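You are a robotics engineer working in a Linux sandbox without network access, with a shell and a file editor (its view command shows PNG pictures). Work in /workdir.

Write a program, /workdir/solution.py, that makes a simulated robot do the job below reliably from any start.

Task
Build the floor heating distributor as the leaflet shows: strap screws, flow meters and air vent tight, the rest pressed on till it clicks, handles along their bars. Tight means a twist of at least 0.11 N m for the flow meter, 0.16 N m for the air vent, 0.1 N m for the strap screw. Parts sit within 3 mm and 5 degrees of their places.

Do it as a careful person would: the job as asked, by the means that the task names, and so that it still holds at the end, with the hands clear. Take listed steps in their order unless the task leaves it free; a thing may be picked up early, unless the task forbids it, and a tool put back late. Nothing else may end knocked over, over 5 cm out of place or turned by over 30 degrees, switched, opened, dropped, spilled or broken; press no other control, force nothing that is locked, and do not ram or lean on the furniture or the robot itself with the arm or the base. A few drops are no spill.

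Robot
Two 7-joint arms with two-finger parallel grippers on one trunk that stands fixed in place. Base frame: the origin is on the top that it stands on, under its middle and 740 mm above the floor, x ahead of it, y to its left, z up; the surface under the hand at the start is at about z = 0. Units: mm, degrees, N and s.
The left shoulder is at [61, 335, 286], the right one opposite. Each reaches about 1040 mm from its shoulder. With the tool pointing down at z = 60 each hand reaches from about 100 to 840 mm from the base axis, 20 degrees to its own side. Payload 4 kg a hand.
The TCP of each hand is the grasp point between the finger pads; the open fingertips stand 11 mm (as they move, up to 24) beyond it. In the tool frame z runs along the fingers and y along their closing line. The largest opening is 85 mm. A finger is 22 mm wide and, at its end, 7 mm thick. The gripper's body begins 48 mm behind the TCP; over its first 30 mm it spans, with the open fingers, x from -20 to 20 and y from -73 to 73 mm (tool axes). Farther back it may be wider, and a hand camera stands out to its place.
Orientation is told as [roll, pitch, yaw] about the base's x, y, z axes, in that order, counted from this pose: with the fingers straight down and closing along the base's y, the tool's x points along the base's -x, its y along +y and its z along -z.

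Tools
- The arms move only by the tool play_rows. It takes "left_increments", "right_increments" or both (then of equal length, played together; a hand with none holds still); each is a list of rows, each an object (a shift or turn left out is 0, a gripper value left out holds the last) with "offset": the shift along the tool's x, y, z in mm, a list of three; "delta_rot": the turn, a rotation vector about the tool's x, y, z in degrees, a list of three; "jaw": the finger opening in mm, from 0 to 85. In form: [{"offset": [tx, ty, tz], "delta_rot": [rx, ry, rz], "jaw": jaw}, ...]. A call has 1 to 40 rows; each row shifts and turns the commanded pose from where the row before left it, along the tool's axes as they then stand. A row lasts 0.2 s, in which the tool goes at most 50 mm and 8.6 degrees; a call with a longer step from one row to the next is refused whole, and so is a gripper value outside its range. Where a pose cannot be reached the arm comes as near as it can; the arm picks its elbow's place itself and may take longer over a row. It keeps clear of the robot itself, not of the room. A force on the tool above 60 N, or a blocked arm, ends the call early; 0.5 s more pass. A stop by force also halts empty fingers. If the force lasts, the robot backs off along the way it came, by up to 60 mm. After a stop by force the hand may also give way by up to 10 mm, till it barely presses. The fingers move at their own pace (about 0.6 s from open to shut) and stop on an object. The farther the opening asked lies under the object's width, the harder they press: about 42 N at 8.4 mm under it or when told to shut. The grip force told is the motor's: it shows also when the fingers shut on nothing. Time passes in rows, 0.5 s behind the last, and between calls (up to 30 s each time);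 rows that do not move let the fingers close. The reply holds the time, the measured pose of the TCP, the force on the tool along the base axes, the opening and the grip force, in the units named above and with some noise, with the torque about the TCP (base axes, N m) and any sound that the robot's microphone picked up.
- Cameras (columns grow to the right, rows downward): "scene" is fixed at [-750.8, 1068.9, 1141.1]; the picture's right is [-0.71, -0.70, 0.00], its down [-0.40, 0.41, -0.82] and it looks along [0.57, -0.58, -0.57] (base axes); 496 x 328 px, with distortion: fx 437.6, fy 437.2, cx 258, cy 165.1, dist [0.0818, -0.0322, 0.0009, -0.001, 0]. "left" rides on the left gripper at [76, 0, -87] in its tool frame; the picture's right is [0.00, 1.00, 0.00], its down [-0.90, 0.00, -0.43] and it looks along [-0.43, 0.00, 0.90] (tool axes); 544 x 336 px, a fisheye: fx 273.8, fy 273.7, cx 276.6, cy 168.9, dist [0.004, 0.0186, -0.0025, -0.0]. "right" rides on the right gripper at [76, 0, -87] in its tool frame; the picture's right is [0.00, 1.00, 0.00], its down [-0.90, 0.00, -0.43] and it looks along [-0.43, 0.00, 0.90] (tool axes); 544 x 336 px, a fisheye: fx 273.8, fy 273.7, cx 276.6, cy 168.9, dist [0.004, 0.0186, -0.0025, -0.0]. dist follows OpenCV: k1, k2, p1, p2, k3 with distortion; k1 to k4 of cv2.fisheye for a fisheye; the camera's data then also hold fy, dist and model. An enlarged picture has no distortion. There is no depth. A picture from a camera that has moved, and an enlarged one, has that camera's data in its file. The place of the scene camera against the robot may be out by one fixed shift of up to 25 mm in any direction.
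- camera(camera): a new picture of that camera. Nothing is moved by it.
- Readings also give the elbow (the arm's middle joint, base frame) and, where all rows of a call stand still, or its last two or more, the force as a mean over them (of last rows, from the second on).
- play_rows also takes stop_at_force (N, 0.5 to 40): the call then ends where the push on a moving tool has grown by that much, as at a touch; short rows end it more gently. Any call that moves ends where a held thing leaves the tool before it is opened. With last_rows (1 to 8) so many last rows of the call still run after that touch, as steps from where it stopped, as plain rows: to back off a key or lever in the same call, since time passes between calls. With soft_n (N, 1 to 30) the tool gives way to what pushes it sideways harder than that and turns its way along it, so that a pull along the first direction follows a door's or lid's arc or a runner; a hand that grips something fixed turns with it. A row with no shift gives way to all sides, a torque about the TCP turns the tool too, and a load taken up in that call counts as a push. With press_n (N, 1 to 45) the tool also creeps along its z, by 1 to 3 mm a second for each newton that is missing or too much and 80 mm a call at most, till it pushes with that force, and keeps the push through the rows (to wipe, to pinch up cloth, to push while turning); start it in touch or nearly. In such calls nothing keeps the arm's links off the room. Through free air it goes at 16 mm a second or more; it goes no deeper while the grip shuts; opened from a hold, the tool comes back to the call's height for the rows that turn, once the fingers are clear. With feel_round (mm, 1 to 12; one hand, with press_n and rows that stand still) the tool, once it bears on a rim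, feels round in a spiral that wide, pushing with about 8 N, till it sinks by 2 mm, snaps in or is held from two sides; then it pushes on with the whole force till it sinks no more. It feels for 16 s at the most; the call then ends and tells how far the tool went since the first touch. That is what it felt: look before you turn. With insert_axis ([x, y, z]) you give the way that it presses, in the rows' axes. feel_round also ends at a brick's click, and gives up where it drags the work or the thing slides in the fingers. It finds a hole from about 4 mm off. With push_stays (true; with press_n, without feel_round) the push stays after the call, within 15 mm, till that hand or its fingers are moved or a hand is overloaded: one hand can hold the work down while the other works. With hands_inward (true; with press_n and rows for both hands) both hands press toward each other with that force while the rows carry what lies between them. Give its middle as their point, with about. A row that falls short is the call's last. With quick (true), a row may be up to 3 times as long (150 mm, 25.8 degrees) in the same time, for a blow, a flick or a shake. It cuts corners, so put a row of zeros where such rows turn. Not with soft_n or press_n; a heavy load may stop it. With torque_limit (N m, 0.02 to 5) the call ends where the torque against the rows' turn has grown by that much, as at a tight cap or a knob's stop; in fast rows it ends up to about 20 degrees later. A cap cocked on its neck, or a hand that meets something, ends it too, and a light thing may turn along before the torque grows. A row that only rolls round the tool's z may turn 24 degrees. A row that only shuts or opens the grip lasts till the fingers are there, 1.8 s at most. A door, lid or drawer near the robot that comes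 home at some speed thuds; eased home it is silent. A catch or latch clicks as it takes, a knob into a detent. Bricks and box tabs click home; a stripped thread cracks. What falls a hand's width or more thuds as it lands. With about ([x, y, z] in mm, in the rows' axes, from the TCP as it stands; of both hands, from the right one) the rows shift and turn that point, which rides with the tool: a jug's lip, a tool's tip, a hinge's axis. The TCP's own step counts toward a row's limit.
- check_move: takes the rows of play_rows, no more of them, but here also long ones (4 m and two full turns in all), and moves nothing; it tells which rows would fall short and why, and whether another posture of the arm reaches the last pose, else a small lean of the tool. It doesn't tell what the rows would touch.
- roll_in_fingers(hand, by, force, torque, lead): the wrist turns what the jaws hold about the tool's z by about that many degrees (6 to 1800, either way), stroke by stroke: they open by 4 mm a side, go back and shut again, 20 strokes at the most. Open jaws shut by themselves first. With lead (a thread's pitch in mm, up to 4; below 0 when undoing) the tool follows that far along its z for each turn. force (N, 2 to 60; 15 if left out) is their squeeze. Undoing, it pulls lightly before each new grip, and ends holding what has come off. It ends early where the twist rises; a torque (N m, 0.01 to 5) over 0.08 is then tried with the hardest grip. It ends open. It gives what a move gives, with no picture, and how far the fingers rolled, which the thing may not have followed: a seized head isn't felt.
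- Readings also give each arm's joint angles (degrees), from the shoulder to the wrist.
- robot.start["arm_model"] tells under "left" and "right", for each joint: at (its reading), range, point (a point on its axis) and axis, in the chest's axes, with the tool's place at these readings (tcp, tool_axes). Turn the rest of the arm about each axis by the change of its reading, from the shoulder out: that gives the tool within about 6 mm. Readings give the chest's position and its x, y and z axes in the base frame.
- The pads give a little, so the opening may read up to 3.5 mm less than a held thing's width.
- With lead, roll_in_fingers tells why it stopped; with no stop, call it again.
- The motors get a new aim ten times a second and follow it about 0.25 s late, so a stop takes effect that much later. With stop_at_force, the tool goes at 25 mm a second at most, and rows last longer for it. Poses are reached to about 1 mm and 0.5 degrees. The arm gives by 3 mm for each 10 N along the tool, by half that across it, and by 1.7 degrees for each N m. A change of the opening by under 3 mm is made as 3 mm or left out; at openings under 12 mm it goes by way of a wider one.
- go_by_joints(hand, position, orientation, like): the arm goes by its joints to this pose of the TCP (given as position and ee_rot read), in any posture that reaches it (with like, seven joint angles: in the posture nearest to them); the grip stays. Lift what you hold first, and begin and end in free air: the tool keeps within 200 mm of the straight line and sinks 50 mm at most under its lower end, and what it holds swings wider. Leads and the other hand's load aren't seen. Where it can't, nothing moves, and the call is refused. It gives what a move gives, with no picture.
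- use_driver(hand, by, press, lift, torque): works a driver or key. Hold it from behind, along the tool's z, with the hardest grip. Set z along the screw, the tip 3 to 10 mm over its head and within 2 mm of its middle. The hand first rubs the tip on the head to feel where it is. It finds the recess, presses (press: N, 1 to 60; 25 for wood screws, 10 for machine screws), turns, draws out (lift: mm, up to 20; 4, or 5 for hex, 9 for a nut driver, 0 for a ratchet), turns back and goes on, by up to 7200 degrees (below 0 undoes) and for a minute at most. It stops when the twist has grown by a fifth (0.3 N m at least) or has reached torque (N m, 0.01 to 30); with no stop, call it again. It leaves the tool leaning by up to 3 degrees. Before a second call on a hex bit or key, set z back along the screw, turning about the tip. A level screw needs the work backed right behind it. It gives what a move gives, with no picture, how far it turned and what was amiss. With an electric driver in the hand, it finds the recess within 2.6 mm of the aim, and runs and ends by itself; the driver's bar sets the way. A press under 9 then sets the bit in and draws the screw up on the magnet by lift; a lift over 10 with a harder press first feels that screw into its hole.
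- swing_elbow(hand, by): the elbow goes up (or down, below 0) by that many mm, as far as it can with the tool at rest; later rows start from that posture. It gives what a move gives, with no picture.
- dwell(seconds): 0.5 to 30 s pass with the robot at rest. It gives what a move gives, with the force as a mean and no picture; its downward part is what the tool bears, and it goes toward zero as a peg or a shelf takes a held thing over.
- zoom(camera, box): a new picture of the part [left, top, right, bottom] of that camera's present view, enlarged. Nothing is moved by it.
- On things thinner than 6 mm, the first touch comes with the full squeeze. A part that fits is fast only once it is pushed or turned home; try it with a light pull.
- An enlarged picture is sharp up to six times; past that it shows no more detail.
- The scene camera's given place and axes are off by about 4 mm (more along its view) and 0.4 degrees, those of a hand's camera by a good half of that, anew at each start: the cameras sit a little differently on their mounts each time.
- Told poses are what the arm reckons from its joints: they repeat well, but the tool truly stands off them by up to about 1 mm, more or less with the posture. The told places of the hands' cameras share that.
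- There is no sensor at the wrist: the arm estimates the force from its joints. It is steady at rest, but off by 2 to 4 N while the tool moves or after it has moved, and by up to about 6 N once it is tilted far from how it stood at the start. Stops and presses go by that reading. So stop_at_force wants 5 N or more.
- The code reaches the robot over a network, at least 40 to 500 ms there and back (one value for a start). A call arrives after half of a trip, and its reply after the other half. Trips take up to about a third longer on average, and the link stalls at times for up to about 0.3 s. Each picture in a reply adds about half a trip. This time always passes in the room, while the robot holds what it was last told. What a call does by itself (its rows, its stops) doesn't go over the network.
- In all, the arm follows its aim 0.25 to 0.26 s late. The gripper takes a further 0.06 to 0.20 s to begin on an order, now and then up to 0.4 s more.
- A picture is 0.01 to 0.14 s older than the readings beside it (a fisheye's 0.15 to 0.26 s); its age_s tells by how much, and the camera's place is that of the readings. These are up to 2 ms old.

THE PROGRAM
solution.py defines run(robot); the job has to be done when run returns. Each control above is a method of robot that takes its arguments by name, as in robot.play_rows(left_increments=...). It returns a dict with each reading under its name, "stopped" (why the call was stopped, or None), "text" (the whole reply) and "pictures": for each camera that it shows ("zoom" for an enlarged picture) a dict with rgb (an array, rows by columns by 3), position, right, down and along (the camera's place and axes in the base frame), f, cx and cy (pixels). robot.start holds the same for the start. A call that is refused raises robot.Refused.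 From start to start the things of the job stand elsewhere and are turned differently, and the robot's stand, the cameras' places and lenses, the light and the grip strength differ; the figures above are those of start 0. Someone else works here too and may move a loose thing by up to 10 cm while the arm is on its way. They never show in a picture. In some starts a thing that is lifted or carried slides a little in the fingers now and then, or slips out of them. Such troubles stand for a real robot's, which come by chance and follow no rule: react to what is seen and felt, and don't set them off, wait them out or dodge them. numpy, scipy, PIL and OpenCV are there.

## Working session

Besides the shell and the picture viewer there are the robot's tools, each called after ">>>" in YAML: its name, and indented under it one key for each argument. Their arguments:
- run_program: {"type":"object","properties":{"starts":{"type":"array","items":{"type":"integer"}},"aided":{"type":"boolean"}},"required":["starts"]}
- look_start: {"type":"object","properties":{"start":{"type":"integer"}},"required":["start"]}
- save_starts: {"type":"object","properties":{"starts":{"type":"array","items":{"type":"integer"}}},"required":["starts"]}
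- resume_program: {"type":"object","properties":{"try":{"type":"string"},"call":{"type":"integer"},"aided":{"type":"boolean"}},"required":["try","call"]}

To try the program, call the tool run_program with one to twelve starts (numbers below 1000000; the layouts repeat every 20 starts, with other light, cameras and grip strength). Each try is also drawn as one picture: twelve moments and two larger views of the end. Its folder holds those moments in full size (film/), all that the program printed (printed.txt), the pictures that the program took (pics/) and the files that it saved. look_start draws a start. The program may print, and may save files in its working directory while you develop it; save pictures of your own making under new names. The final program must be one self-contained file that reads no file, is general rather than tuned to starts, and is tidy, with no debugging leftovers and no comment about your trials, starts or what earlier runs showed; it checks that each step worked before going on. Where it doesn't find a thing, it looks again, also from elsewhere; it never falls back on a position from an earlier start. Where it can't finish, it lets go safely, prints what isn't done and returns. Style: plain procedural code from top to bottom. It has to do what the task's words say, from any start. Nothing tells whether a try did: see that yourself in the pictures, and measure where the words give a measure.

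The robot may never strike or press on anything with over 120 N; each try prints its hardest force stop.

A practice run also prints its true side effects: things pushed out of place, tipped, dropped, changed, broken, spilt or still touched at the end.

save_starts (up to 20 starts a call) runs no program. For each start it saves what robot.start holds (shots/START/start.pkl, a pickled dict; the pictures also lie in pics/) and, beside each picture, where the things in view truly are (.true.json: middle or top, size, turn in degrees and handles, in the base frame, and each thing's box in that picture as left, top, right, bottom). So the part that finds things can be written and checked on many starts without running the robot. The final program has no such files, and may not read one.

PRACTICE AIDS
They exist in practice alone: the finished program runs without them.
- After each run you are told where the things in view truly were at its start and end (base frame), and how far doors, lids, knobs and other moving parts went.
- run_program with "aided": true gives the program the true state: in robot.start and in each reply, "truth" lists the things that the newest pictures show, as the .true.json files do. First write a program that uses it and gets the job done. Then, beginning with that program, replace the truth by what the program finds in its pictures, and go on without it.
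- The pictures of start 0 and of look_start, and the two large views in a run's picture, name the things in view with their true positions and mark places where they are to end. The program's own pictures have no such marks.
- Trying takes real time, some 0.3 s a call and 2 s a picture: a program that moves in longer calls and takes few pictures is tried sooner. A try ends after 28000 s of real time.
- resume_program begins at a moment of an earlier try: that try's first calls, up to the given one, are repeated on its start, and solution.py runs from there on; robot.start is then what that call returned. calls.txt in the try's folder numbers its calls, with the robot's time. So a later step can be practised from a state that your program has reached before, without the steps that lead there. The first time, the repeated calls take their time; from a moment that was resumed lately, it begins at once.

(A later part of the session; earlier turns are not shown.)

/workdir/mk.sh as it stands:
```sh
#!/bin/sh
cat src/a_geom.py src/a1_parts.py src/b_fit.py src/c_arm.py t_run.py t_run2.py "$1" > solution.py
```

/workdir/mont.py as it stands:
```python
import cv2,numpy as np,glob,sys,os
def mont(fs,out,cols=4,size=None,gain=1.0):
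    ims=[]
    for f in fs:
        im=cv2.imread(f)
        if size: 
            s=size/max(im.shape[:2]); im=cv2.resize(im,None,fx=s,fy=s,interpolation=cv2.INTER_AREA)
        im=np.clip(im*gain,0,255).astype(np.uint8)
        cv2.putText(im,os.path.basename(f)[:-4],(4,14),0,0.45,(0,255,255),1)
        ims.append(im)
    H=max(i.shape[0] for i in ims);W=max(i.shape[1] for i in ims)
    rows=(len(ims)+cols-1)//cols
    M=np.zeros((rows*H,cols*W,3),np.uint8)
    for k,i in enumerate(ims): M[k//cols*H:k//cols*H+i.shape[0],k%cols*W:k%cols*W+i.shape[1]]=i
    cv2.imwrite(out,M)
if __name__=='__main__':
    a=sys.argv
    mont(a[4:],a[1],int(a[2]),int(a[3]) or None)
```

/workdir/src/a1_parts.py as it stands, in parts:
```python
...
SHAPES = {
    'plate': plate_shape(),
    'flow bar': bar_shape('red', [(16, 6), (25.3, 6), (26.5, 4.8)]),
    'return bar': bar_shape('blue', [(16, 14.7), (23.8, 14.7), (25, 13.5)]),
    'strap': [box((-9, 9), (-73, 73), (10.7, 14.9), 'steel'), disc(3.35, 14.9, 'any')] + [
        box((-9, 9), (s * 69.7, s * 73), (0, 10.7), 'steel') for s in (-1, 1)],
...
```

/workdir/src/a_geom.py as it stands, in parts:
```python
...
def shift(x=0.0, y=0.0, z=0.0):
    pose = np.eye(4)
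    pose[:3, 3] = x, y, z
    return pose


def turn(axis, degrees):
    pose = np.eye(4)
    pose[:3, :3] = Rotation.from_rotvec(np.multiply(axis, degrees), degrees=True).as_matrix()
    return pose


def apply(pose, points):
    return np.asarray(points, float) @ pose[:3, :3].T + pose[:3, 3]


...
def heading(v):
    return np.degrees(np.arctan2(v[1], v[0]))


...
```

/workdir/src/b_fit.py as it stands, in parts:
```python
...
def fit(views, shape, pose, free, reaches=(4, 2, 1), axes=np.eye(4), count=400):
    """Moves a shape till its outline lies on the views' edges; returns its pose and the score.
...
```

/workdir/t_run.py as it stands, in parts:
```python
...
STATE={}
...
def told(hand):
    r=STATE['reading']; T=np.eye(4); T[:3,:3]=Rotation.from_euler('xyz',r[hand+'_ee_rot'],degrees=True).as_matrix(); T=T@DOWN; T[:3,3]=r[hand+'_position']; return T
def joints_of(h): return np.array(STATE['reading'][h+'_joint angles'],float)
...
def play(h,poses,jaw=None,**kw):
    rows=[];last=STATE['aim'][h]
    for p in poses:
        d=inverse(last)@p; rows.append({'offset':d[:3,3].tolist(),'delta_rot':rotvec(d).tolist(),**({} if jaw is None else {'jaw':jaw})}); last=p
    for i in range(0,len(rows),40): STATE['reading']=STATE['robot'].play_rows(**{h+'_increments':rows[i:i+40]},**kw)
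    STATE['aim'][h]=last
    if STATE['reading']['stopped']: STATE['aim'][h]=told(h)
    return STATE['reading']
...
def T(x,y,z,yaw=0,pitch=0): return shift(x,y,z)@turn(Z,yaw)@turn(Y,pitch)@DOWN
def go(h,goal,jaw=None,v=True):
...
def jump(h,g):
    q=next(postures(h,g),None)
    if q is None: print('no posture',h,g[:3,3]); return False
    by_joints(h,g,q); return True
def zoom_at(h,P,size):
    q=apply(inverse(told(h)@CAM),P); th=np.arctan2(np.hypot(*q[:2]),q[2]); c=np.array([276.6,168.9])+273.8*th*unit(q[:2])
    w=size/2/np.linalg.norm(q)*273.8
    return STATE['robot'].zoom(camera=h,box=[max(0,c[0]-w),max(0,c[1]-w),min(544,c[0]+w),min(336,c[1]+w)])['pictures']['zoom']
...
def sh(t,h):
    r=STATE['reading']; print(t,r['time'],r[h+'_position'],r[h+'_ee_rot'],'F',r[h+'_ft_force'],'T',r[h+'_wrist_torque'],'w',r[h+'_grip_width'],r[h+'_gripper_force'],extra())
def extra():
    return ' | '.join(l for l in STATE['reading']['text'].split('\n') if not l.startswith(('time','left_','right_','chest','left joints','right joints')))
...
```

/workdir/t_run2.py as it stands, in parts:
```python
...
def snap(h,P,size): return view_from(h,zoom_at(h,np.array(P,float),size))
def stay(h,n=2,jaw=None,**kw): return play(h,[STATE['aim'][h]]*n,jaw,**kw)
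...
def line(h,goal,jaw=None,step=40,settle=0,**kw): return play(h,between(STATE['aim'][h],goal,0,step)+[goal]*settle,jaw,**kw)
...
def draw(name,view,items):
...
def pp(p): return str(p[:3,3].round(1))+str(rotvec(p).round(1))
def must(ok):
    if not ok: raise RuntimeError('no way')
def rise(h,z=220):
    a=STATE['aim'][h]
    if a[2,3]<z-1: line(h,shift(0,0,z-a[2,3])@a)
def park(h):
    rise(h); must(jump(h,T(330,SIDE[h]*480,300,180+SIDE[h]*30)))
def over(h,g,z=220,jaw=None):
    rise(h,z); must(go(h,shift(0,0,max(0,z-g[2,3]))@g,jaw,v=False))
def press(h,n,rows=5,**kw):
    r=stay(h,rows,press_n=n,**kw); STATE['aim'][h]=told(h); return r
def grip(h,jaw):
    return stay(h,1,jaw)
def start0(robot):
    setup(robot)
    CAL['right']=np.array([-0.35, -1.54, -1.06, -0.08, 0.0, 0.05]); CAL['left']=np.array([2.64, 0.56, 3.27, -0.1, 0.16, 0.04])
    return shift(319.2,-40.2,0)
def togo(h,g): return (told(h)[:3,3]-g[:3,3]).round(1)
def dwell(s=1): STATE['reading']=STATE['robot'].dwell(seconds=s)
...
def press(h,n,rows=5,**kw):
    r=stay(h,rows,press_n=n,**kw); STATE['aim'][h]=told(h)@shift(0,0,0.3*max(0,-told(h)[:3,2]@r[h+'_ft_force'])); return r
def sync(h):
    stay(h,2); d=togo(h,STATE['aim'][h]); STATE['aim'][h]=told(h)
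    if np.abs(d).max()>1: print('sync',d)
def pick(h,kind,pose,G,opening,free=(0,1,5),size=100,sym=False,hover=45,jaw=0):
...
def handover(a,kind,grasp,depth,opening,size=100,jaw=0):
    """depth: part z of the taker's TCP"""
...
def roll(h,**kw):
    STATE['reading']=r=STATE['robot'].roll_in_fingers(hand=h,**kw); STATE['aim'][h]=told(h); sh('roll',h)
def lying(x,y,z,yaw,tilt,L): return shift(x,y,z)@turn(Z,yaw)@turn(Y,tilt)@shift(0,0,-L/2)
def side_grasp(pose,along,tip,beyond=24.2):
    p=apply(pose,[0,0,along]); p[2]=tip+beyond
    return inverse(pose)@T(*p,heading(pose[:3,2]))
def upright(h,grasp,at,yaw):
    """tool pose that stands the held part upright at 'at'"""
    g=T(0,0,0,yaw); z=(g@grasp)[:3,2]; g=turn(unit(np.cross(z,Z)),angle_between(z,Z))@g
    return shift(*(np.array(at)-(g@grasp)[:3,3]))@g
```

View /workdir/tmp/a.png

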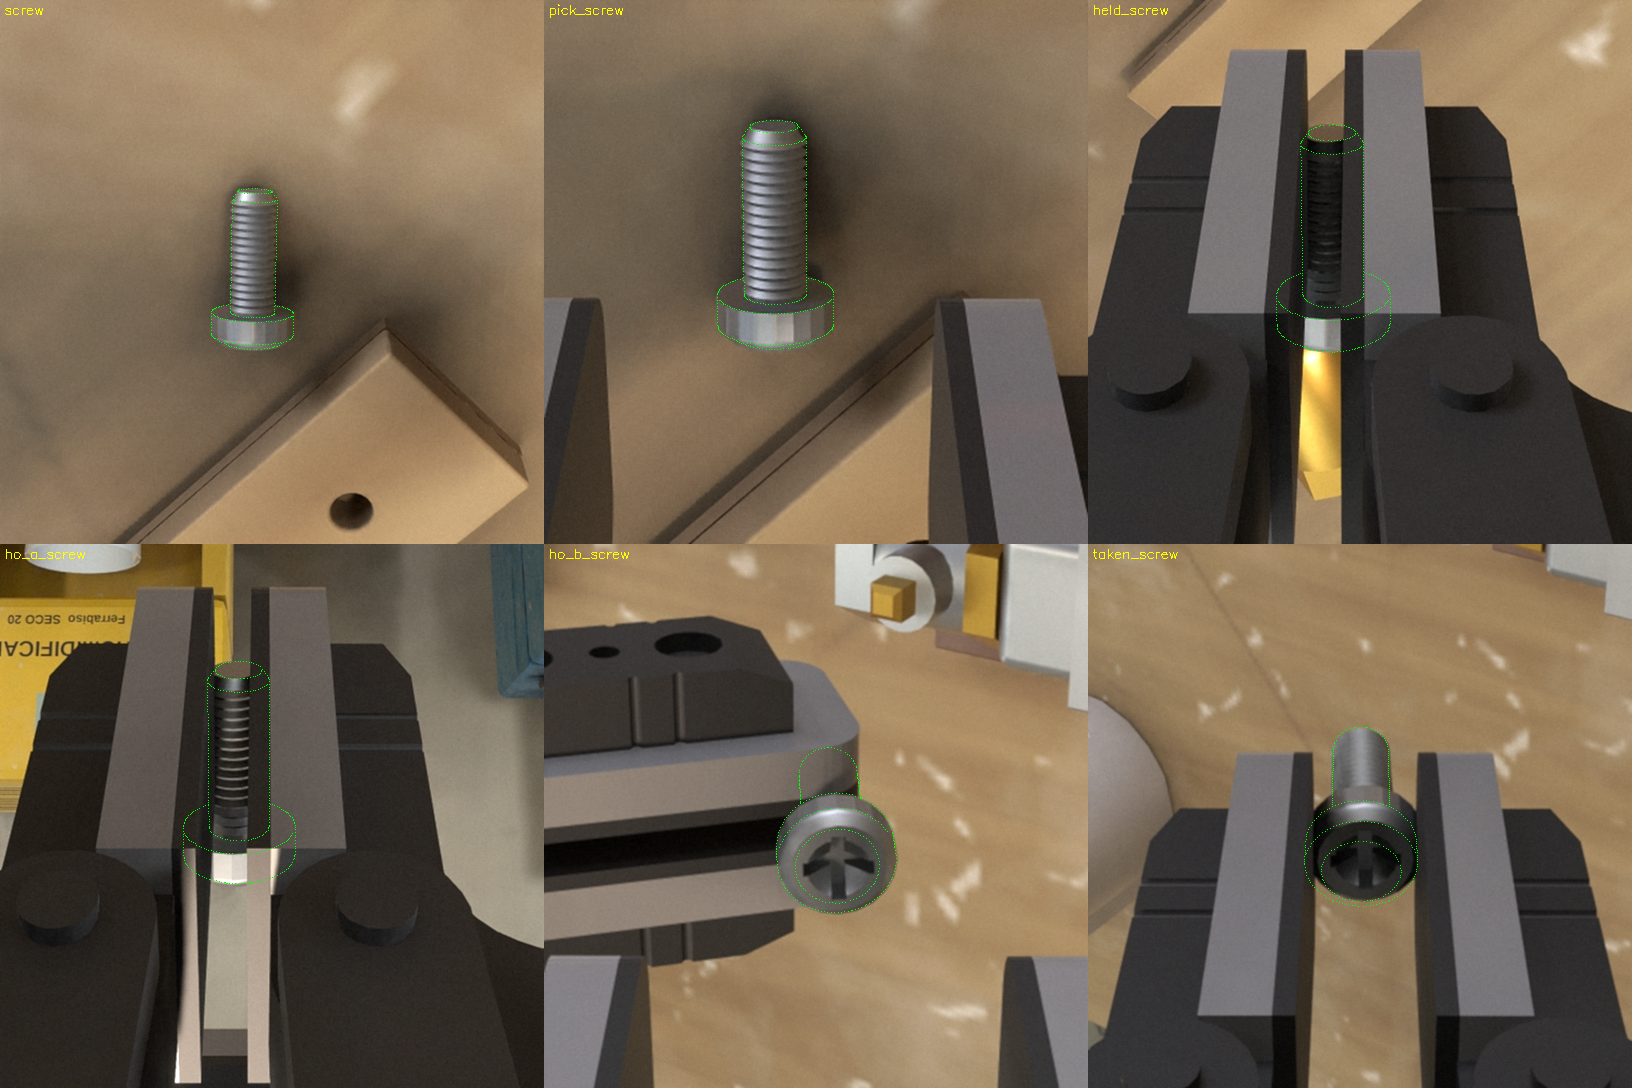

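```bash
cd /workdir
cat > tmp/e7.py <<'EOF'

def run(robot):
    plate=start0(robot); h='right'
    grasp=shift(0.3,0,38.9)@turn(X,180)
    at=apply(plate,[0.3,-92,79.8])
    g=upright(h,grasp,at,180); must(jump(h,shift(0,0,100)@g)); line(h,shift(0,0,30)@g,settle=3)
    v=snap(h,at,110); seat=shift(*(at-[0,0,14.9]))@turn(Z,90)
    now,s=fit([v],SHAPES['strap'],seat,(0,1),(2,1,1)); print('strap',pp(now),s); draw('hover',v,[(SHAPES['strap'],now),(SHAPES['screw'],told(h)@grasp)])
    at=apply(now,[0,0,14.9]); g=upright(h,grasp,at,180)
    line(h,shift(0,0,3)@g,settle=3); print(togo(h,g)); zoom_at(h,at,50)
    line(h,shift(0,0,-10)@g,step=2,stop_at_force=5); sh('down',h); print(togo(h,g)); zoom_at(h,at,50)
    if togo(h,g)[2]>-2:
        r=stay(h,3,press_n=6,feel_round=3); sh('feel',h); STATE['aim'][h]=told(h); print(togo(h,g)); zoom_at(h,at,50)
    press(h,6); sh('press',h); print(togo(h,g))
    roll(h,by=1080,force=15,lead=1.0,torque=0.05); print(togo(h,g)); zoom_at(h,at,50)
    roll(h,by=1080,force=15,lead=1.0,torque=0.05); print(togo(h,g)); zoom_at(h,at,50)
EOF
./mk.sh tmp/e7.py
```

```text
(no output)
```

>>> resume_program:
  try: "020_start0"
  call: 186

```text
start 0: the program ran to its end; ended at 419 s after 12 calls; force stops 0; side effects: hm screw1 is still touched; picture: runs/021_start0/film.png
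truly, at the start (base frame, mm): flow bar middle [175.0, 99.0, 36.0], turned -61.0 degrees; return bar middle [346.0, -275.0, 42.0], turned 0.0 degrees; bracket strap middle [428.0, 118.0, 8.0], turned -110.0 degrees; bracket strap middle [482.0, -115.0, 8.0], turned 8.0 degrees; flow meter middle [241.0, 284.0, 10.0], turned -1.0 degrees; flow meter middle [315.0, 339.0, 10.0], turned 84.0 degrees; flow meter middle [283.0, 422.0, 10.0], turned -78.0 degrees; lock ring middle [444.0, 500.0, 8.0], turned -90.0 degrees; lock ring middle [306.0, 520.0, 8.0], turned -89.0 degrees; lock ring middle [512.0, 243.0, 8.0], turned -26.0 degrees; valve actuator middle [433.0, -357.0, 20.0], turned 13.0 degrees; valve actuator middle [314.0, -391.0, 20.0], turned -123.0 degrees; valve actuator middle [285.0, -467.0, 20.0], turned -40.0 degrees; red valve handle middle [553.0, 415.0, 11.0], turned 56.0 degrees; blue valve handle middle [235.0, -347.0, 11.0], turned 152.0 degrees; strap screw middle [210.0, 392.0, 4.0], turned 113.0 degrees
truly, at the end (base frame, mm): flow bar middle [372.0, -31.0, 56.0], turned -90.0 degrees; return bar middle [269.0, -31.0, 56.0], turned -90.0 degrees; bracket strap middle [321.0, 53.0, 73.0], turned -90.0 degrees; bracket strap middle [321.0, -132.0, 73.0], turned -90.0 degrees; flow meter middle [241.0, 288.0, 10.0], turned 74.0 degrees; flow meter middle [315.0, 339.0, 10.0], turned 84.0 degrees; flow meter middle [283.0, 422.0, 10.0], turned -78.0 degrees; lock ring middle [444.0, 500.0, 8.0], turned -90.0 degrees; lock ring middle [306.0, 520.0, 8.0], turned -89.0 degrees; lock ring middle [512.0, 243.0, 8.0], turned -26.0 degrees; valve actuator middle [433.0, -357.0, 20.0], turned 13.0 degrees; valve actuator middle [314.0, -391.0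, 20.0], turned -123.0 degrees; valve actuator middle [285.0, -467.0, 20.0], turned -40.0 degrees; red valve handle middle [553.0, 415.0, 11.0], turned 56.0 degrees; blue valve handle middle [235.0, -347.0, 11.0], turned 152.0 degrees; strap screw middle [210.0, 392.0, 4.0], turned 113.0 degrees
strap [ 320.1 -132.7   64.9][ 0.  0. 90.] 0.6397785553087759
[-0.7 -0.2  3. ]
down 301.8 [319.4, -132.4, 110.1] [-0.2, 0.1, -179.8] F [1.1, -0.5, 0.9] T [0.08, 0.4, 0.3] w 10.3 41.9 stopped in row 7 (right hand): the force on the tool changed by as much as was asked; the commanded pose now lies on the row's line, as far along as the tool got
[-0.4  0.3 -8.6]
press 303.8 [319.4, -132.4, 110.1] [-0.2, 0.1, -179.8] F [0.2, -1.3, 5.9] T [0.07, 0.44, 0.3] w 10.3 41.6 
[-0.4  0.3 -8.6]
roll 365.9 [320.1, -132.2, 107.6] [0.2, -0.4, -9.9] F [0.6, -1.5, -0.2] T [0.15, 0.2, 0.27] w 17.5 0.0 fingers rolled: 910.0 | strokes: 6
[  0.3   0.5 -11.1]
roll 418.2 [319.8, -132.5, 110.2] [-0.7, 0.5, 149.5] F [0.9, -0.4, 0.4] T [-0.05, 0.15, -0.02] w 0.0 34.0 fingers rolled: 424.0 | strokes: 4 | stopped: the grip shut on nothing
[ 0.   0.2 -8.5]
```

```bash
cd /workdir && R=runs/021_start0; python3 mont.py tmp/a.png 3 544 $R/hover.png $(ls $R/pics/*zoom.png | tail -4) $R/film/*11*; tail -12 $R/calls.txt; ls $R/film
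```

```text
187 295.5 s go_by_joints
188 297.2 s play_rows
189 297.4 s zoom
190 299.1 s play_rows
191 299.3 s zoom
192 301.8 s play_rows
193 302.0 s zoom
194 303.8 s play_rows
195 365.9 s roll_in_fingers
196 366.1 s zoom
197 418.2 s roll_in_fingers
198 418.4 s zoom
00_237s.png
01_250s.png
02_250s.png
03_263s.png
04_279s.png
05_279s.png
06_296s.png
07_296s.png
08_366s.png
09_418s.png
10_418s.png
11_419s.png
```

View /workdir/tmp/a.png

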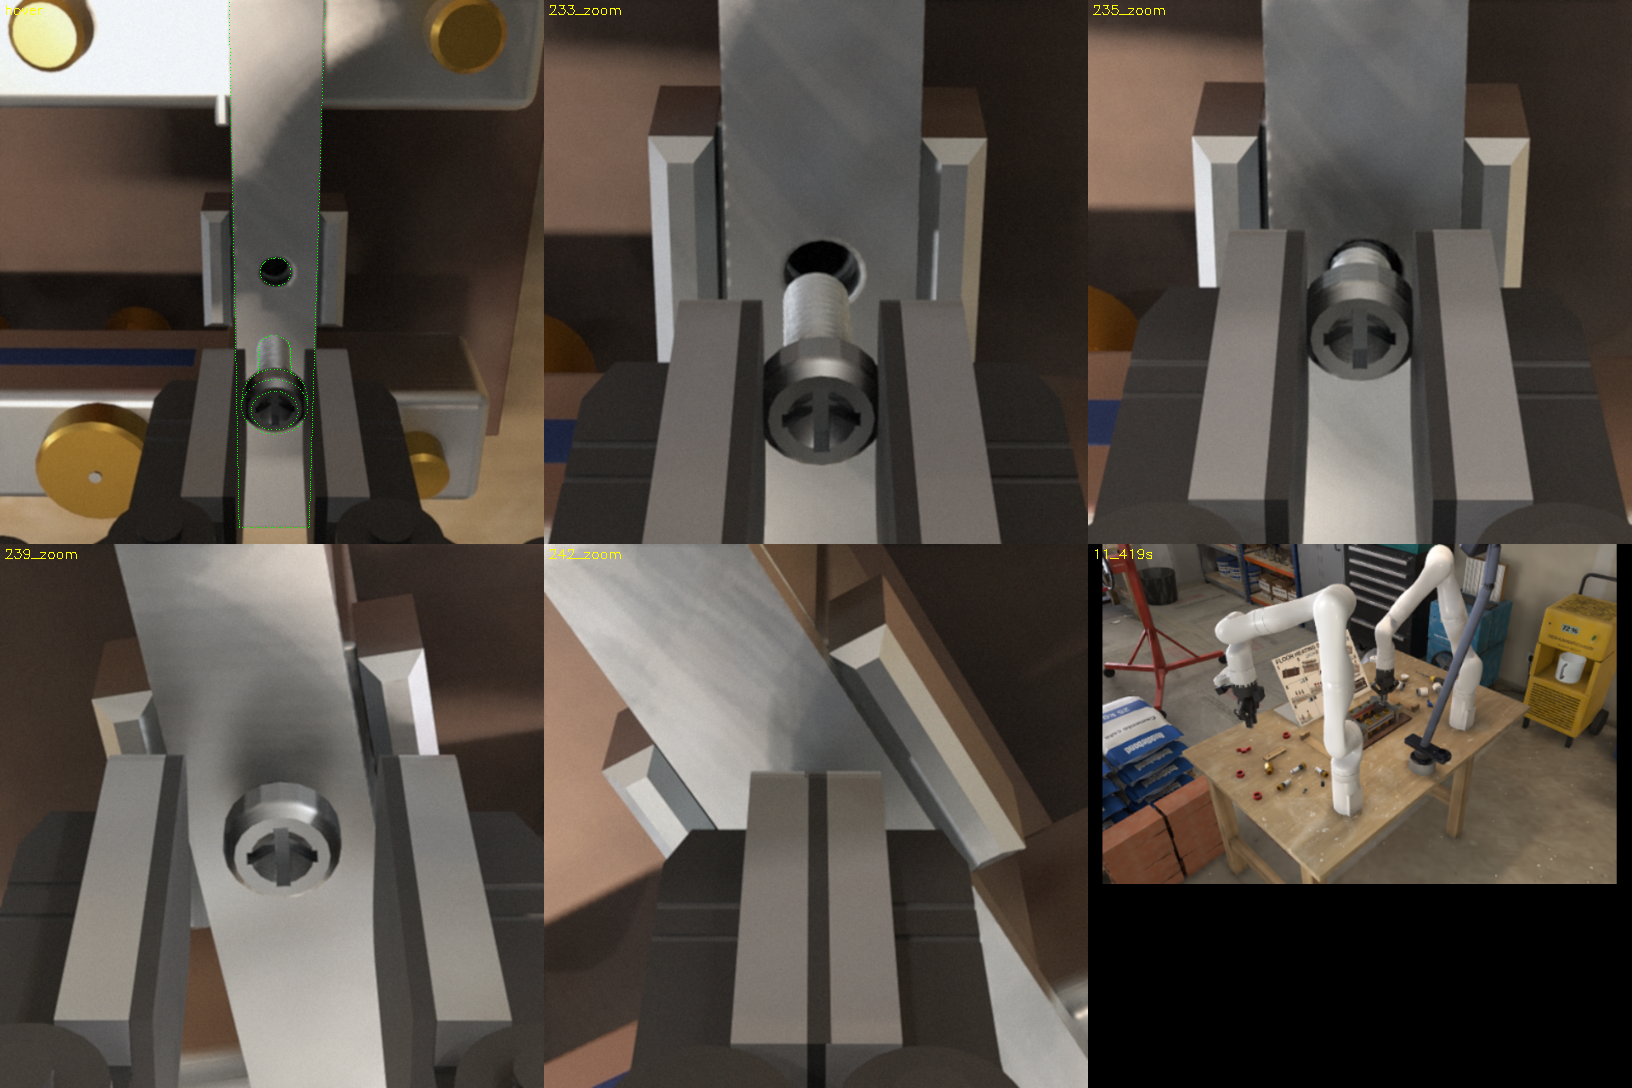

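```bash
cd /workdir && cat >> t_run2.py <<'EOF'
def touch(h,xy,z0,yaw,deep=14):
    g=T(xy[0],xy[1],z0+24.2,yaw); line(h,shift(0,0,g[2,3]-STATE['aim'][h][2,3])@STATE['aim'][h]); must(go(h,g,v=False)); grip(h,0)
    line(h,shift(0,0,-deep)@g,step=2,stop_at_force=5); z=told(h)[2,3]-24.2; print('top at',round(z,2),extra()[:20]); line(h,g); return z
def spin(h,deg,lead=0,step=24,**kw):
    n=int(abs(deg)/step)+1; a=STATE['aim'][h]
    return play(h,[a@turn(Z,deg*i/n)@shift(0,0,lead*deg/360*i/n) for i in range(1,n+1)],**kw)
EOF
cat > tmp/e8.py <<'EOF'

def run(robot):
    plate=start0(robot); h='right'; xy=(319.8,-132.5)
    line(h,shift(0,0,1.8)@told(h)); grip(h,22); must(jump(h,T(*xy,150,-130))); sh('q',h); print(joints_of(h))
    for k in range(7):
        z=touch(h,xy,96,-130,17)
        grip(h,22); line(h,T(*xy,max(z-4.5,80.6)+24.2,-130),settle=2); grip(h,0); sh('grip',h)
        for j in range(2):
            spin(h,90,2,step=12,torque_limit=0.15); sh('spin',h)
        grip(h,22); print(joints_of(h))
EOF
./mk.sh tmp/e8.py
```

```text
(no output)
```

>>> resume_program:
  try: "021_start0"
  call: 194

```text
start 0: the program ran to its end; ended at 433 s after 80 calls; force stops 0; side effects: none; picture: runs/022_start0/film.png
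truly, at the start (base frame, mm): flow bar middle [175.0, 99.0, 36.0], turned -61.0 degrees; return bar middle [346.0, -275.0, 42.0], turned 0.0 degrees; bracket strap middle [428.0, 118.0, 8.0], turned -110.0 degrees; bracket strap middle [482.0, -115.0, 8.0], turned 8.0 degrees; flow meter middle [241.0, 284.0, 10.0], turned -1.0 degrees; flow meter middle [315.0, 339.0, 10.0], turned 84.0 degrees; flow meter middle [283.0, 422.0, 10.0], turned -78.0 degrees; lock ring middle [444.0, 500.0, 8.0], turned -90.0 degrees; lock ring middle [306.0, 520.0, 8.0], turned -89.0 degrees; lock ring middle [512.0, 243.0, 8.0], turned -26.0 degrees; valve actuator middle [433.0, -357.0, 20.0], turned 13.0 degrees; valve actuator middle [314.0, -391.0, 20.0], turned -123.0 degrees; valve actuator middle [285.0, -467.0, 20.0], turned -40.0 degrees; red valve handle middle [553.0, 415.0, 11.0], turned 56.0 degrees; blue valve handle middle [235.0, -347.0, 11.0], turned 152.0 degrees; strap screw middle [210.0, 392.0, 4.0], turned 113.0 degrees
truly, at the end (base frame, mm): flow bar middle [372.0, -31.0, 56.0], turned -90.0 degrees; return bar middle [269.0, -31.0, 56.0], turned -90.0 degrees; bracket strap middle [321.0, 53.0, 73.0], turned -90.0 degrees; bracket strap middle [321.0, -132.0, 73.0], turned -90.0 degrees; flow meter middle [241.0, 288.0, 10.0], turned 74.0 degrees; flow meter middle [315.0, 339.0, 10.0], turned 84.0 degrees; flow meter middle [283.0, 422.0, 10.0], turned -78.0 degrees; lock ring middle [444.0, 500.0, 8.0], turned -90.0 degrees; lock ring middle [306.0, 520.0, 8.0], turned -89.0 degrees; lock ring middle [512.0, 243.0, 8.0], turned -26.0 degrees; valve actuator middle [433.0, -357.0, 20.0], turned 13.0 degrees; valve actuator middle [314.0, -391.0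, 20.0], turned -123.0 degrees; valve actuator middle [285.0, -467.0, 20.0], turned -40.0 degrees; red valve handle middle [553.0, 415.0, 11.0], turned 56.0 degrees; blue valve handle middle [235.0, -347.0, 11.0], turned 152.0 degrees; strap screw middle [320.0, -132.0, 77.0], turned -85.0 degrees
 one
spin 338.7 [319.6, -132.0, 109.2] [-0.1, -0.1, -178.7] F [2.0, 0.2, 1.3] T [-0.05, 0.3, 0.18] w 10.3 42.0 stopped in row 3 (right hand): the torque grew by the amount asked; the commanded pose is now the measured one
[ 46.6  20.9  12.4 125.4  -8.   34.4 -27.1]
top at 89.2 stopped in row 6 (ri
grip 350.3 [319.7, -132.5, 109.1] [-0.3, 0.1, -130.3] F [1.9, -1.6, 0.7] T [-0.11, 0.07, 0.25] w 10.3 41.7 
spin 352.6 [319.7, -132.2, 108.8] [-0.2, -0.3, 139.7] F [0.9, 0.3, 3.4] T [-0.09, 0.21, 0.11] w 10.3 41.9 
spin 355.3 [319.7, -132.1, 108.4] [0.2, -0.2, 49.5] F [-0.7, -2.1, 3.6] T [0.04, 0.02, 0.09] w 10.3 42.2 
[  73.6   26.4   48.9  126.5  -32.    39.8 -132.3]
top at 88.6 stopped in row 6 (ri
grip 370.5 [319.7, -132.7, 108.6] [-0.1, -0.3, -130.1] F [-1.1, 0.8, -0.5] T [-0.07, 0.18, 0.23] w 10.3 42.4 
spin 372.8 [319.6, -132.2, 108.5] [0.1, -0.3, 139.8] F [-1.7, 1.9, 4.6] T [-0.01, 0.19, 0.12] w 10.3 42.0 
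spin 375.9 [320.1, -132.2, 108.3] [0.4, -0.1, 49.7] F [0.9, 1.1, 3.1] T [0.07, 0.22, 0.19] w 10.3 41.8 
[  75.7   27.6   51.9  126.3  -33.4   41.  -130.7]
top at 88.3 stopped in row 7 (ri
grip 391.1 [319.8, -132.7, 108.2] [-0.1, 0.1, -130.2] F [0.3, 0.2, -0.2] T [-0.04, 0.2, 0.14] w 10.3 41.8 
spin 393.4 [319.7, -132.3, 108.0] [-0.4, -0.2, 139.7] F [-0.8, -0.1, 3.6] T [0.18, 0.15, 0.17] w 10.3 42.2 
spin 395.6 [319.7, -132.1, 107.8] [0.1, -0.5, 49.8] F [-1.1, -1.9, 5.3] T [-0.05, 0.25, 0.19] w 10.3 41.6 
[  76.9   27.8   53.9  126.8  -35.4   41.1 -128.8]
top at 87.6 stopped in row 6 (ri
grip 411.3 [320.1, -132.0, 107.4] [-0.2, 0.2, -129.8] F [0.0, 0.3, 1.4] T [-0.22, 0.28, 0.29] w 10.3 42.4 
spin 413.6 [320.0, -132.7, 107.2] [-0.3, 0.0, 139.7] F [2.3, -3.2, 2.7] T [-0.06, 0.33, 0.03] w 10.3 42.1 
spin 414.7 [320.0, -132.8, 107.1] [-0.2, -0.2, 127.7] F [0.1, -0.2, 0.7] T [-0.1, -0.14, 0.2] w 10.3 41.4 stopped in row 3 (right hand): the torque grew by the amount asked; the commanded pose is now the measured one
[ 63.4  23.2  34.5 126.3 -22.5  36.2 -64.9]
top at 87.4 stopped in row 6 (ri
grip 427.7 [320.1, -132.2, 106.8] [-0.1, -0.3, -130.0] F [1.0, 0.2, 0.5] T [-0.08, 0.0, 0.01] w 10.8 42.2 
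spin 428.9 [320.0, -132.2, 106.7] [-0.1, -0.3, -142.8] F [0.6, 0.0, 1.2] T [0.01, -0.04, 0.08] w 10.8 41.7 stopped in row 3 (right hand): the torque grew by the amount asked; the commanded pose is now the measured one
spin 431.6 [320.0, -132.0, 106.5] [0.1, -0.2, 127.0] F [-0.8, -1.7, 2.6] T [0.05, -0.01, 0.06] w 10.3 41.7 
[ 63.6  23.7  34.7 126.  -22.8  36.5 -65. ]
```

```bash
cd /workdir; tail -1 runs/022_start0/calls.txt; cat > tmp/e9.py <<'EOF'

def run(robot):
    plate=start0(robot); h='right'; xy=(319.9,-132.3)
    line(h,shift(0,0,20)@told(h)); must(jump(h,T(*xy,150,-130))); line(h,T(*xy,80.8+24.2,-130),settle=2); sh('at',h); zoom_at(h,[*xy,84],40)
    for k in range(4):
        roll(h,by=1080,force=30,lead=0.05,torque=0.15); zoom_at(h,[*xy,84],40); print(joints_of(h))
        if 'stopped' in extra(): break
    a=told(h); yaw=heading(-a[:3,0]); touch(h,xy,92,yaw)
EOF
./mk.sh tmp/e9.py
```

```text
274 432.7 s play_rows
```

>>> resume_program:
  try: "022_start0"
  call: 274

```text
start 0: the program ran to its end; ended at 563 s after 13 calls; force stops 0; side effects: none; picture: runs/023_start0/film.png
truly, at the start (base frame, mm): flow bar middle [175.0, 99.0, 36.0], turned -61.0 degrees; return bar middle [346.0, -275.0, 42.0], turned 0.0 degrees; bracket strap middle [428.0, 118.0, 8.0], turned -110.0 degrees; bracket strap middle [482.0, -115.0, 8.0], turned 8.0 degrees; flow meter middle [241.0, 284.0, 10.0], turned -1.0 degrees; flow meter middle [315.0, 339.0, 10.0], turned 84.0 degrees; flow meter middle [283.0, 422.0, 10.0], turned -78.0 degrees; lock ring middle [444.0, 500.0, 8.0], turned -90.0 degrees; lock ring middle [306.0, 520.0, 8.0], turned -89.0 degrees; lock ring middle [512.0, 243.0, 8.0], turned -26.0 degrees; valve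 actuator middle [433.0, -357.0, 20.0], turned 13.0 degrees; valve actuator middle [314.0, -391.0, 20.0], turned -123.0 degrees; valve actuator middle [285.0, -467.0, 20.0], turned -40.0 degrees; red valve handle middle [553.0, 415.0, 11.0], turned 56.0 degrees; blue valve handle middle [235.0, -347.0, 11.0], turned 152.0 degrees; strap screw middle [210.0, 392.0, 4.0], turned 113.0 degrees
truly, at the end (base frame, mm): flow bar middle [372.0, -31.0, 56.0], turned -90.0 degrees; return bar middle [269.0, -31.0, 56.0], turned -90.0 degrees; bracket strap middle [321.0, 53.0, 73.0], turned -90.0 degrees; bracket strap middle [321.0, -132.0, 72.0], turned -90.0 degrees; flow meter middle [241.0, 288.0, 10.0], turned 74.0 degrees; flow meter middle [315.0, 339.0, 10.0], turned 84.0 degrees; flow meter middle [283.0, 422.0, 10.0], turned -78.0 degrees; lock ring middle [444.0, 500.0, 8.0], turned -90.0 degrees; lock ring middle [306.0, 520.0, 8.0], turned -89.0 degrees; lock ring middle [512.0, 243.0, 8.0], turned -26.0 degrees; valve actuator middle [433.0, -357.0, 20.0], turned 13.0 degrees; valve actuator middle [314.0, -391.0, 20.0], turned -123.0 degrees; valve actuator middle [285.0, -467.0, 20.0], turned -40.0 degrees; red valve handle middle [553.0, 415.0, 11.0], turned 56.0 degrees; blue valve handle middle [235.0, -347.0, 11.0], turned 152.0 degrees; strap screw middle [210.0, 392.0, 4.0], turned 113.0 degrees
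at 440.0 [319.5, -132.8, 105.3] [-0.2, -0.1, -129.9] F [0.1, -0.3, -0.5] T [-0.08, 0.16, 0.22] w 22.1 0.0 
roll 501.8 [319.8, -132.1, 104.4] [0.1, 0.0, -10.2] F [1.9, -0.4, 0.3] T [-0.08, 0.31, 0.15] w 17.3 0.1 fingers rolled: 781.0 | strokes: 6
[  85.5   36.5   69.9  127.   -47.1   49.7 -175.4]
roll 556.8 [319.8, -131.9, 104.7] [0.0, -0.1, 92.7] F [1.1, 0.1, -0.4] T [-0.04, 0.19, 0.07] w 16.1 0.1 fingers rolled: 457.0 | strokes: 5 | stopped: the twist at the wrist rose to the torque asked for
[ 65.3  24.1  36.9 126.3 -24.6  36.5 -97.9]
top at 83.5 stopped in row 7 (ri
```

```bash
cd /workdir; tail -1 runs/023_start0/calls.txt; cat > tmp/e10.py <<'EOF'

def tz(h,n=1):
    t=[]
    for i in range(n):
        dwell(0.5); t.append(STATE['reading'][h+'_wrist_torque'][2])
    return t
def curve(h,steps):
    out=[]
    for d in steps:
        spin(h,d); t=STATE['reading'][h+'_wrist_torque'][2]; out.append((round(heading(-told(h)[:3,0]),1),t,*tz(h,2)))
        if extra(): print(extra())
    print(out)
def run(robot):
    plate=start0(robot); h='right'; xy=(319.9,-132.2)
    line(h,shift(0,0,20)@told(h)); must(jump(h,T(*xy,150,-130))); grip(h,20); line(h,T(*xy,80.6+24.2,-130),settle=2); sh('at',h); zoom_at(h,[*xy,84],30)
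    curve(h,[5]*6+[-5]*6+[5]*2)
    zoom_at(h,[*xy,84],30)
    grip(h,0); sh('grip',h)
    curve(h,[2]*8+[10]*6); zoom_at(h,[*xy,84],30)
    grip(h,20); curve(h,[5]*4)
    for t in (0.15,0.25,0.5):
        roll(h,by=200,force=30,lead=0.05,torque=t);  zoom_at(h,[*xy,84],30)
EOF
./mk.sh tmp/e10.py
```

```text
287 563.0 s play_rows
```

>>> resume_program:
  try: "023_start0"
  call: 287

```text
start 0: the program ran to its end; ended at 756 s after 111 calls; force stops 0; side effects: none; picture: runs/024_start0/film.png
truly, at the start (base frame, mm): flow bar middle [175.0, 99.0, 36.0], turned -61.0 degrees; return bar middle [346.0, -275.0, 42.0], turned 0.0 degrees; bracket strap middle [428.0, 118.0, 8.0], turned -110.0 degrees; bracket strap middle [482.0, -115.0, 8.0], turned 8.0 degrees; flow meter middle [241.0, 284.0, 10.0], turned -1.0 degrees; flow meter middle [315.0, 339.0, 10.0], turned 84.0 degrees; flow meter middle [283.0, 422.0, 10.0], turned -78.0 degrees; lock ring middle [444.0, 500.0, 8.0], turned -90.0 degrees; lock ring middle [306.0, 520.0, 8.0], turned -89.0 degrees; lock ring middle [512.0, 243.0, 8.0], turned -26.0 degrees; valve actuator middle [433.0, -357.0, 20.0], turned 13.0 degrees; valve actuator middle [314.0, -391.0, 20.0], turned -123.0 degrees; valve actuator middle [285.0, -467.0, 20.0], turned -40.0 degrees; red valve handle middle [553.0, 415.0, 11.0], turned 56.0 degrees; blue valve handle middle [235.0, -347.0, 11.0], turned 152.0 degrees; strap screw middle [210.0, 392.0, 4.0], turned 113.0 degrees
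truly, at the end (base frame, mm): flow bar middle [372.0, -31.0, 56.0], turned -90.0 degrees; return bar middle [269.0, -30.0, 56.0], turned -90.0 degrees; bracket strap middle [321.0, 53.0, 73.0], turned -90.0 degrees; bracket strap middle [321.0, -132.0, 72.0], turned -90.0 degrees; flow meter middle [241.0, 288.0, 10.0], turned 74.0 degrees; flow meter middle [315.0, 339.0, 10.0], turned 84.0 degrees; flow meter middle [283.0, 422.0, 10.0], turned -78.0 degrees; lock ring middle [444.0, 500.0, 8.0], turned -90.0 degrees; lock ring middle [306.0, 520.0, 8.0], turned -89.0 degrees; lock ring middle [512.0, 243.0, 8.0], turned -26.0 degrees; valve actuator middle [433.0, -357.0, 20.0], turned 13.0 degrees; valve actuator middle [314.0, -391.0, 20.0], turned -123.0 degrees; valve actuator middle [285.0, -467.0, 20.0], turned -40.0 degrees; red valve handle middle [553.0, 415.0, 11.0], turned 56.0 degrees; blue valve handle middle [235.0, -347.0, 11.0], turned 152.0 degrees; strap screw middle [210.0, 392.0, 4.0], turned 113.0 degrees
at 573.4 [319.7, -132.2, 104.6] [-0.1, -0.1, -129.9] F [1.4, -0.3, -2.2] T [0.07, 0.18, 0.04] w 19.9 0.0 
[(np.float64(-135.2), 0.24, 0.24, 0.24), (np.float64(-140.0), 0.19, 0.2, 0.2), (np.float64(-145.1), 0.24, 0.24, 0.24), (np.float64(-150.2), 0.14, 0.14, 0.15), (np.float64(-155.2), 0.14, 0.15, 0.14), (np.float64(-160.2), 0.22, 0.21, 0.21), (np.float64(-155.0), 0.03, 0.02, 0.02), (np.float64(-150.2), 0.2, 0.2, 0.2), (np.float64(-145.0), 0.15, 0.15, 0.15), (np.float64(-140.1), 0.16, 0.16, 0.16), (np.float64(-135.0), 0.12, 0.11, 0.12), (np.float64(-130.1), 0.15, 0.14, 0.15), (np.float64(-135.1), 0.13, 0.14, 0.13), (np.float64(-139.9), 0.14, 0.13, 0.13)]
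grip 621.3 [320.1, -132.0, 104.5] [-0.1, -0.1, -139.8] F [0.4, 0.1, 1.0] T [0.03, 0.11, 0.2] w 10.3 41.2 
[(np.float64(-141.8), 0.13, 0.03, 0.03), (np.float64(-143.8), 0.22, 0.14, 0.11), (np.float64(-145.8), 0.2, 0.1, 0.14), (np.float64(-147.9), 0.3, 0.23, 0.15), (np.float64(-149.8), 0.3, 0.23, 0.21), (np.float64(-151.7), 0.32, 0.24, 0.27), (np.float64(-153.6), 0.36, 0.23, 0.23), (np.float64(-155.6), 0.13, 0.08, 0.07), (np.float64(-165.8), 0.24, 0.19, 0.19), (np.float64(-175.9), 0.05, -0.01, -0.01), (np.float64(174.0), 0.02, -0.04, -0.03), (np.float64(164.5), 0.14, 0.05, 0.11), (np.float64(154.1), 0.23, 0.23, 0.26), (np.float64(144.1), 0.23, 0.18, 0.16)]
[(np.float64(139.0), 0.12, 0.12, 0.12), (np.float64(134.0), 0.03, 0.04, 0.03), (np.float64(129.2), 0.02, 0.02, 0.01), (np.float64(124.1), 0.11, 0.11, 0.11)]
roll 693.9 [319.6, -132.0, 104.8] [-0.1, 0.1, 112.0] F [1.0, 0.4, -1.3] T [-0.14, 0.18, -0.03] w 16.1 0.0 fingers rolled: 2.0 | strokes: 2 | stopped: the twist at the wrist rose to the torque asked for
roll 723.1 [319.6, -132.3, 104.8] [-0.1, -0.2, 153.2] F [0.1, 0.6, -1.9] T [-0.21, 0.04, 0.2] w 17.3 0.1 fingers rolled: 120.0 | strokes: 4 | stopped: it turns too hard, or the strokes slip, at about 0.21 N m
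roll 755.2 [321.7, -130.6, 110.3] [0.7, -0.2, 160.8] F [-0.1, 0.9, -1.5] T [-0.13, 0.05, 0.05] w 16.8 0.0 fingers rolled: 171.0 | strokes: 4 | stopped: it turns too hard, or the strokes slip, at about 0.20 N m
```

```bash
cd /workdir
tail -1 runs/024_start0/calls.txt; cat > tmp/e11.py <<'EOF'

def seat_on(h,kind,grasp,at,yaw,start,host,hostpose,name,feel=6):
    g=upright(h,grasp,at,yaw); over(h,g,220); line(h,shift(0,0,start+25)@g,settle=3)
    v=snap(h,np.array(at)+[0,0,start],130)
    now,s=fit([v],SHAPES[host],hostpose,(0,1),(2,1,1)); print(host,(now-hostpose)[:3,3].round(1),s); draw('hover_'+name,v,[(SHAPES[host],now),(SHAPES[kind],told(h)@grasp)])
    g=shift(*(now-hostpose)[:3,3])@g
    line(h,shift(0,0,start+3)@g,settle=3); print(togo(h,g)); zoom_at(h,np.array(at)+[0,0,start],70)
    line(h,shift(0,0,-3)@g,step=3,stop_at_force=5); sh('down',h); print(togo(h,g))
    if togo(h,g)[2]>start-2:
        r=stay(h,3,press_n=feel,feel_round=3); sh('feel',h); STATE['aim'][h]=told(h); print(togo(h,g))
    return g
def run(robot):
    plate=start0(robot); h='right'; sync(h); park(h)
    flow=plate@shift(52.5,0,59.5)@turn(Z,-90)
    m=lying(315,339,10,84,96,61)
    grasp=pick('left','flow meter',m,side_grasp(m,8,2,23.8),45,size=110)
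    grasp=handover('left','flow meter',grasp,30+24.2,32,size=110)
    print(grasp.round(2)); grasp=shift(0,0,54.2)@turn(X,180)
    at=apply(flow,[0,0,16])
    g=seat_on(h,'flow meter',grasp,at,180,10.5,'flow bar',flow,'meter')
    press(h,6); sh('press',h); print(togo(h,g))
    for k in range(4):
        roll(h,by=1800,force=25,lead=0.05,torque=0.165); print(togo(h,g))
        if 'stopped' in extra(): break
    touch(h,at[:2],146,heading(-told(h)[:3,0]),16)
    sync(h); park(h)
    h='left'; ring=shift(444,500,0)
    grasp=pick(h,'lock ring',ring,T(0,0,2+23.7,180),48,free=(0,1),size=70)
    at=at+[0,0,12.2]
    g=seat_on(h,'lock ring',grasp,at,90,49,'flow meter',shift(*(at-[0,0,12.2])),'ring')
    for n in (5,10,15,20,30):
        press(h,n,8); sh('press %d'%n,h); print('left to go',togo(h,g))
    a=told(h); line(h,a,settle=2); sh('relax',h); line(h,shift(0,0,2.5)@a,step=1); dwell(); sh('pull',h); print(togo(h,g)); line(h,a); grip(h,40); rise(h); sync(h)
EOF
./mk.sh tmp/e11.py
```

```text
398 755.4 s zoom
```

>>> resume_program:
  try: "024_start0"
  call: 398

```text
start 0: the program crashed; ended at 780 s after 17 calls; force stops 0; side effects: hm meter1 is still touched; picture: runs/025_start0/film.png
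truly, at the start (base frame, mm): flow bar middle [175.0, 99.0, 36.0], turned -61.0 degrees; return bar middle [346.0, -275.0, 42.0], turned 0.0 degrees; bracket strap middle [428.0, 118.0, 8.0], turned -110.0 degrees; bracket strap middle [482.0, -115.0, 8.0], turned 8.0 degrees; flow meter middle [241.0, 284.0, 10.0], turned -1.0 degrees; flow meter middle [315.0, 339.0, 10.0], turned 84.0 degrees; flow meter middle [283.0, 422.0, 10.0], turned -78.0 degrees; lock ring middle [444.0, 500.0, 8.0], turned -90.0 degrees; lock ring middle [306.0, 520.0, 8.0], turned -89.0 degrees; lock ring middle [512.0, 243.0, 8.0], turned -26.0 degrees; valve actuator middle [433.0, -357.0, 20.0], turned 13.0 degrees; valve actuator middle [314.0, -391.0, 20.0], turned -123.0 degrees; valve actuator middle [285.0, -467.0, 20.0], turned -40.0 degrees; red valve handle middle [553.0, 415.0, 11.0], turned 56.0 degrees; blue valve handle middle [235.0, -347.0, 11.0], turned 152.0 degrees; strap screw middle [210.0, 392.0, 4.0], turned 113.0 degrees
truly, at the end (base frame, mm): flow bar middle [372.0, -31.0, 56.0], turned -90.0 degrees; return bar middle [269.0, -30.0, 56.0], turned -90.0 degrees; bracket strap middle [321.0, 53.0, 73.0], turned -90.0 degrees; bracket strap middle [321.0, -132.0, 72.0], turned -90.0 degrees; flow meter middle [241.0, 288.0, 10.0], turned 74.0 degrees; flow meter middle [314.0, 339.0, 155.0], turned 79.0 degrees; flow meter middle [283.0, 422.0, 10.0], turned -78.0 degrees; lock ring middle [444.0, 500.0, 8.0], turned -90.0 degrees; lock ring middle [306.0, 520.0, 8.0], turned -89.0 degrees; lock ring middle [512.0, 243.0, 8.0], turned -26.0 degrees; valve actuator middle [433.0, -357.0, 20.0], turned 13.0 degrees; valve actuator middle [314.0, -391.0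, 20.0], turned -123.0 degrees; valve actuator middle [285.0, -467.0, 20.0], turned -40.0 degrees; red valve handle middle [553.0, 415.0, 11.0], turned 56.0 degrees; blue valve handle middle [235.0, -347.0, 11.0], turned 152.0 degrees; strap screw middle [210.0, 392.0, 4.0], turned 113.0 degrees
flow meter [311.  308.5  13.2][-68.6  76.8  61.8] 0.83
flow meter [311.  308.7  13.2][-68.7  76.8  61.8] 0.83
at 774.3 [311.4, 316.8, 25.6] [0.0, -0.1, 83.8] F [-0.4, -0.1, -1.6] T [-0.19, 0.01, 0.04] w 44.9 0.0 
[-0.5  0.2 -0.2]
grip 775.9 [311.5, 316.8, 25.8] [0.0, -0.1, 83.8] F [-0.7, -0.8, -1.4] T [-0.09, -0.04, 0.06] w 24.7 42.3 
held [ 0.   2.5 -3.6][ 0.6 -0.1 -0. ] d [-0.9  0.3  0.2] 0.68 w 24.7
Traceback (most recent call last):
  File "solution.py", line 565, in run
    grasp=handover('left','flow meter',grasp,30+24.2,32,size=110)
  File "solution.py", line 515, in handover
    A=frame([330,s*20,300],[0,-s,-1],[s,0,0]); must(jump(a,A)); stay(a,2)
                                                    ~~~~^^^^^
  File "solution.py", line 413, in jump
    by_joints(h,g,q); return True
    ~~~~~~~~~^^^^^^^
  File "solution.py", line 392, in by_joints
    STATE['reading']=STATE['robot'].go_by_joints(hand=h,position=goal[:3,3].tolist(),orientation=e.tolist(),like=[float(x) for x in q])
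                     ~~~~~~~~~~~~~~~~~~~~~~~~~~~^^^^^^^^^^^^^^^^^^^^^^^^^^^^^^^^^^^^^^^^^^^^^^^^^^^^^^^^^^^^^^^^^^^^^^^^^^^^^^^^^^^^^^^
Refused: it found no way there; nothing moved
```

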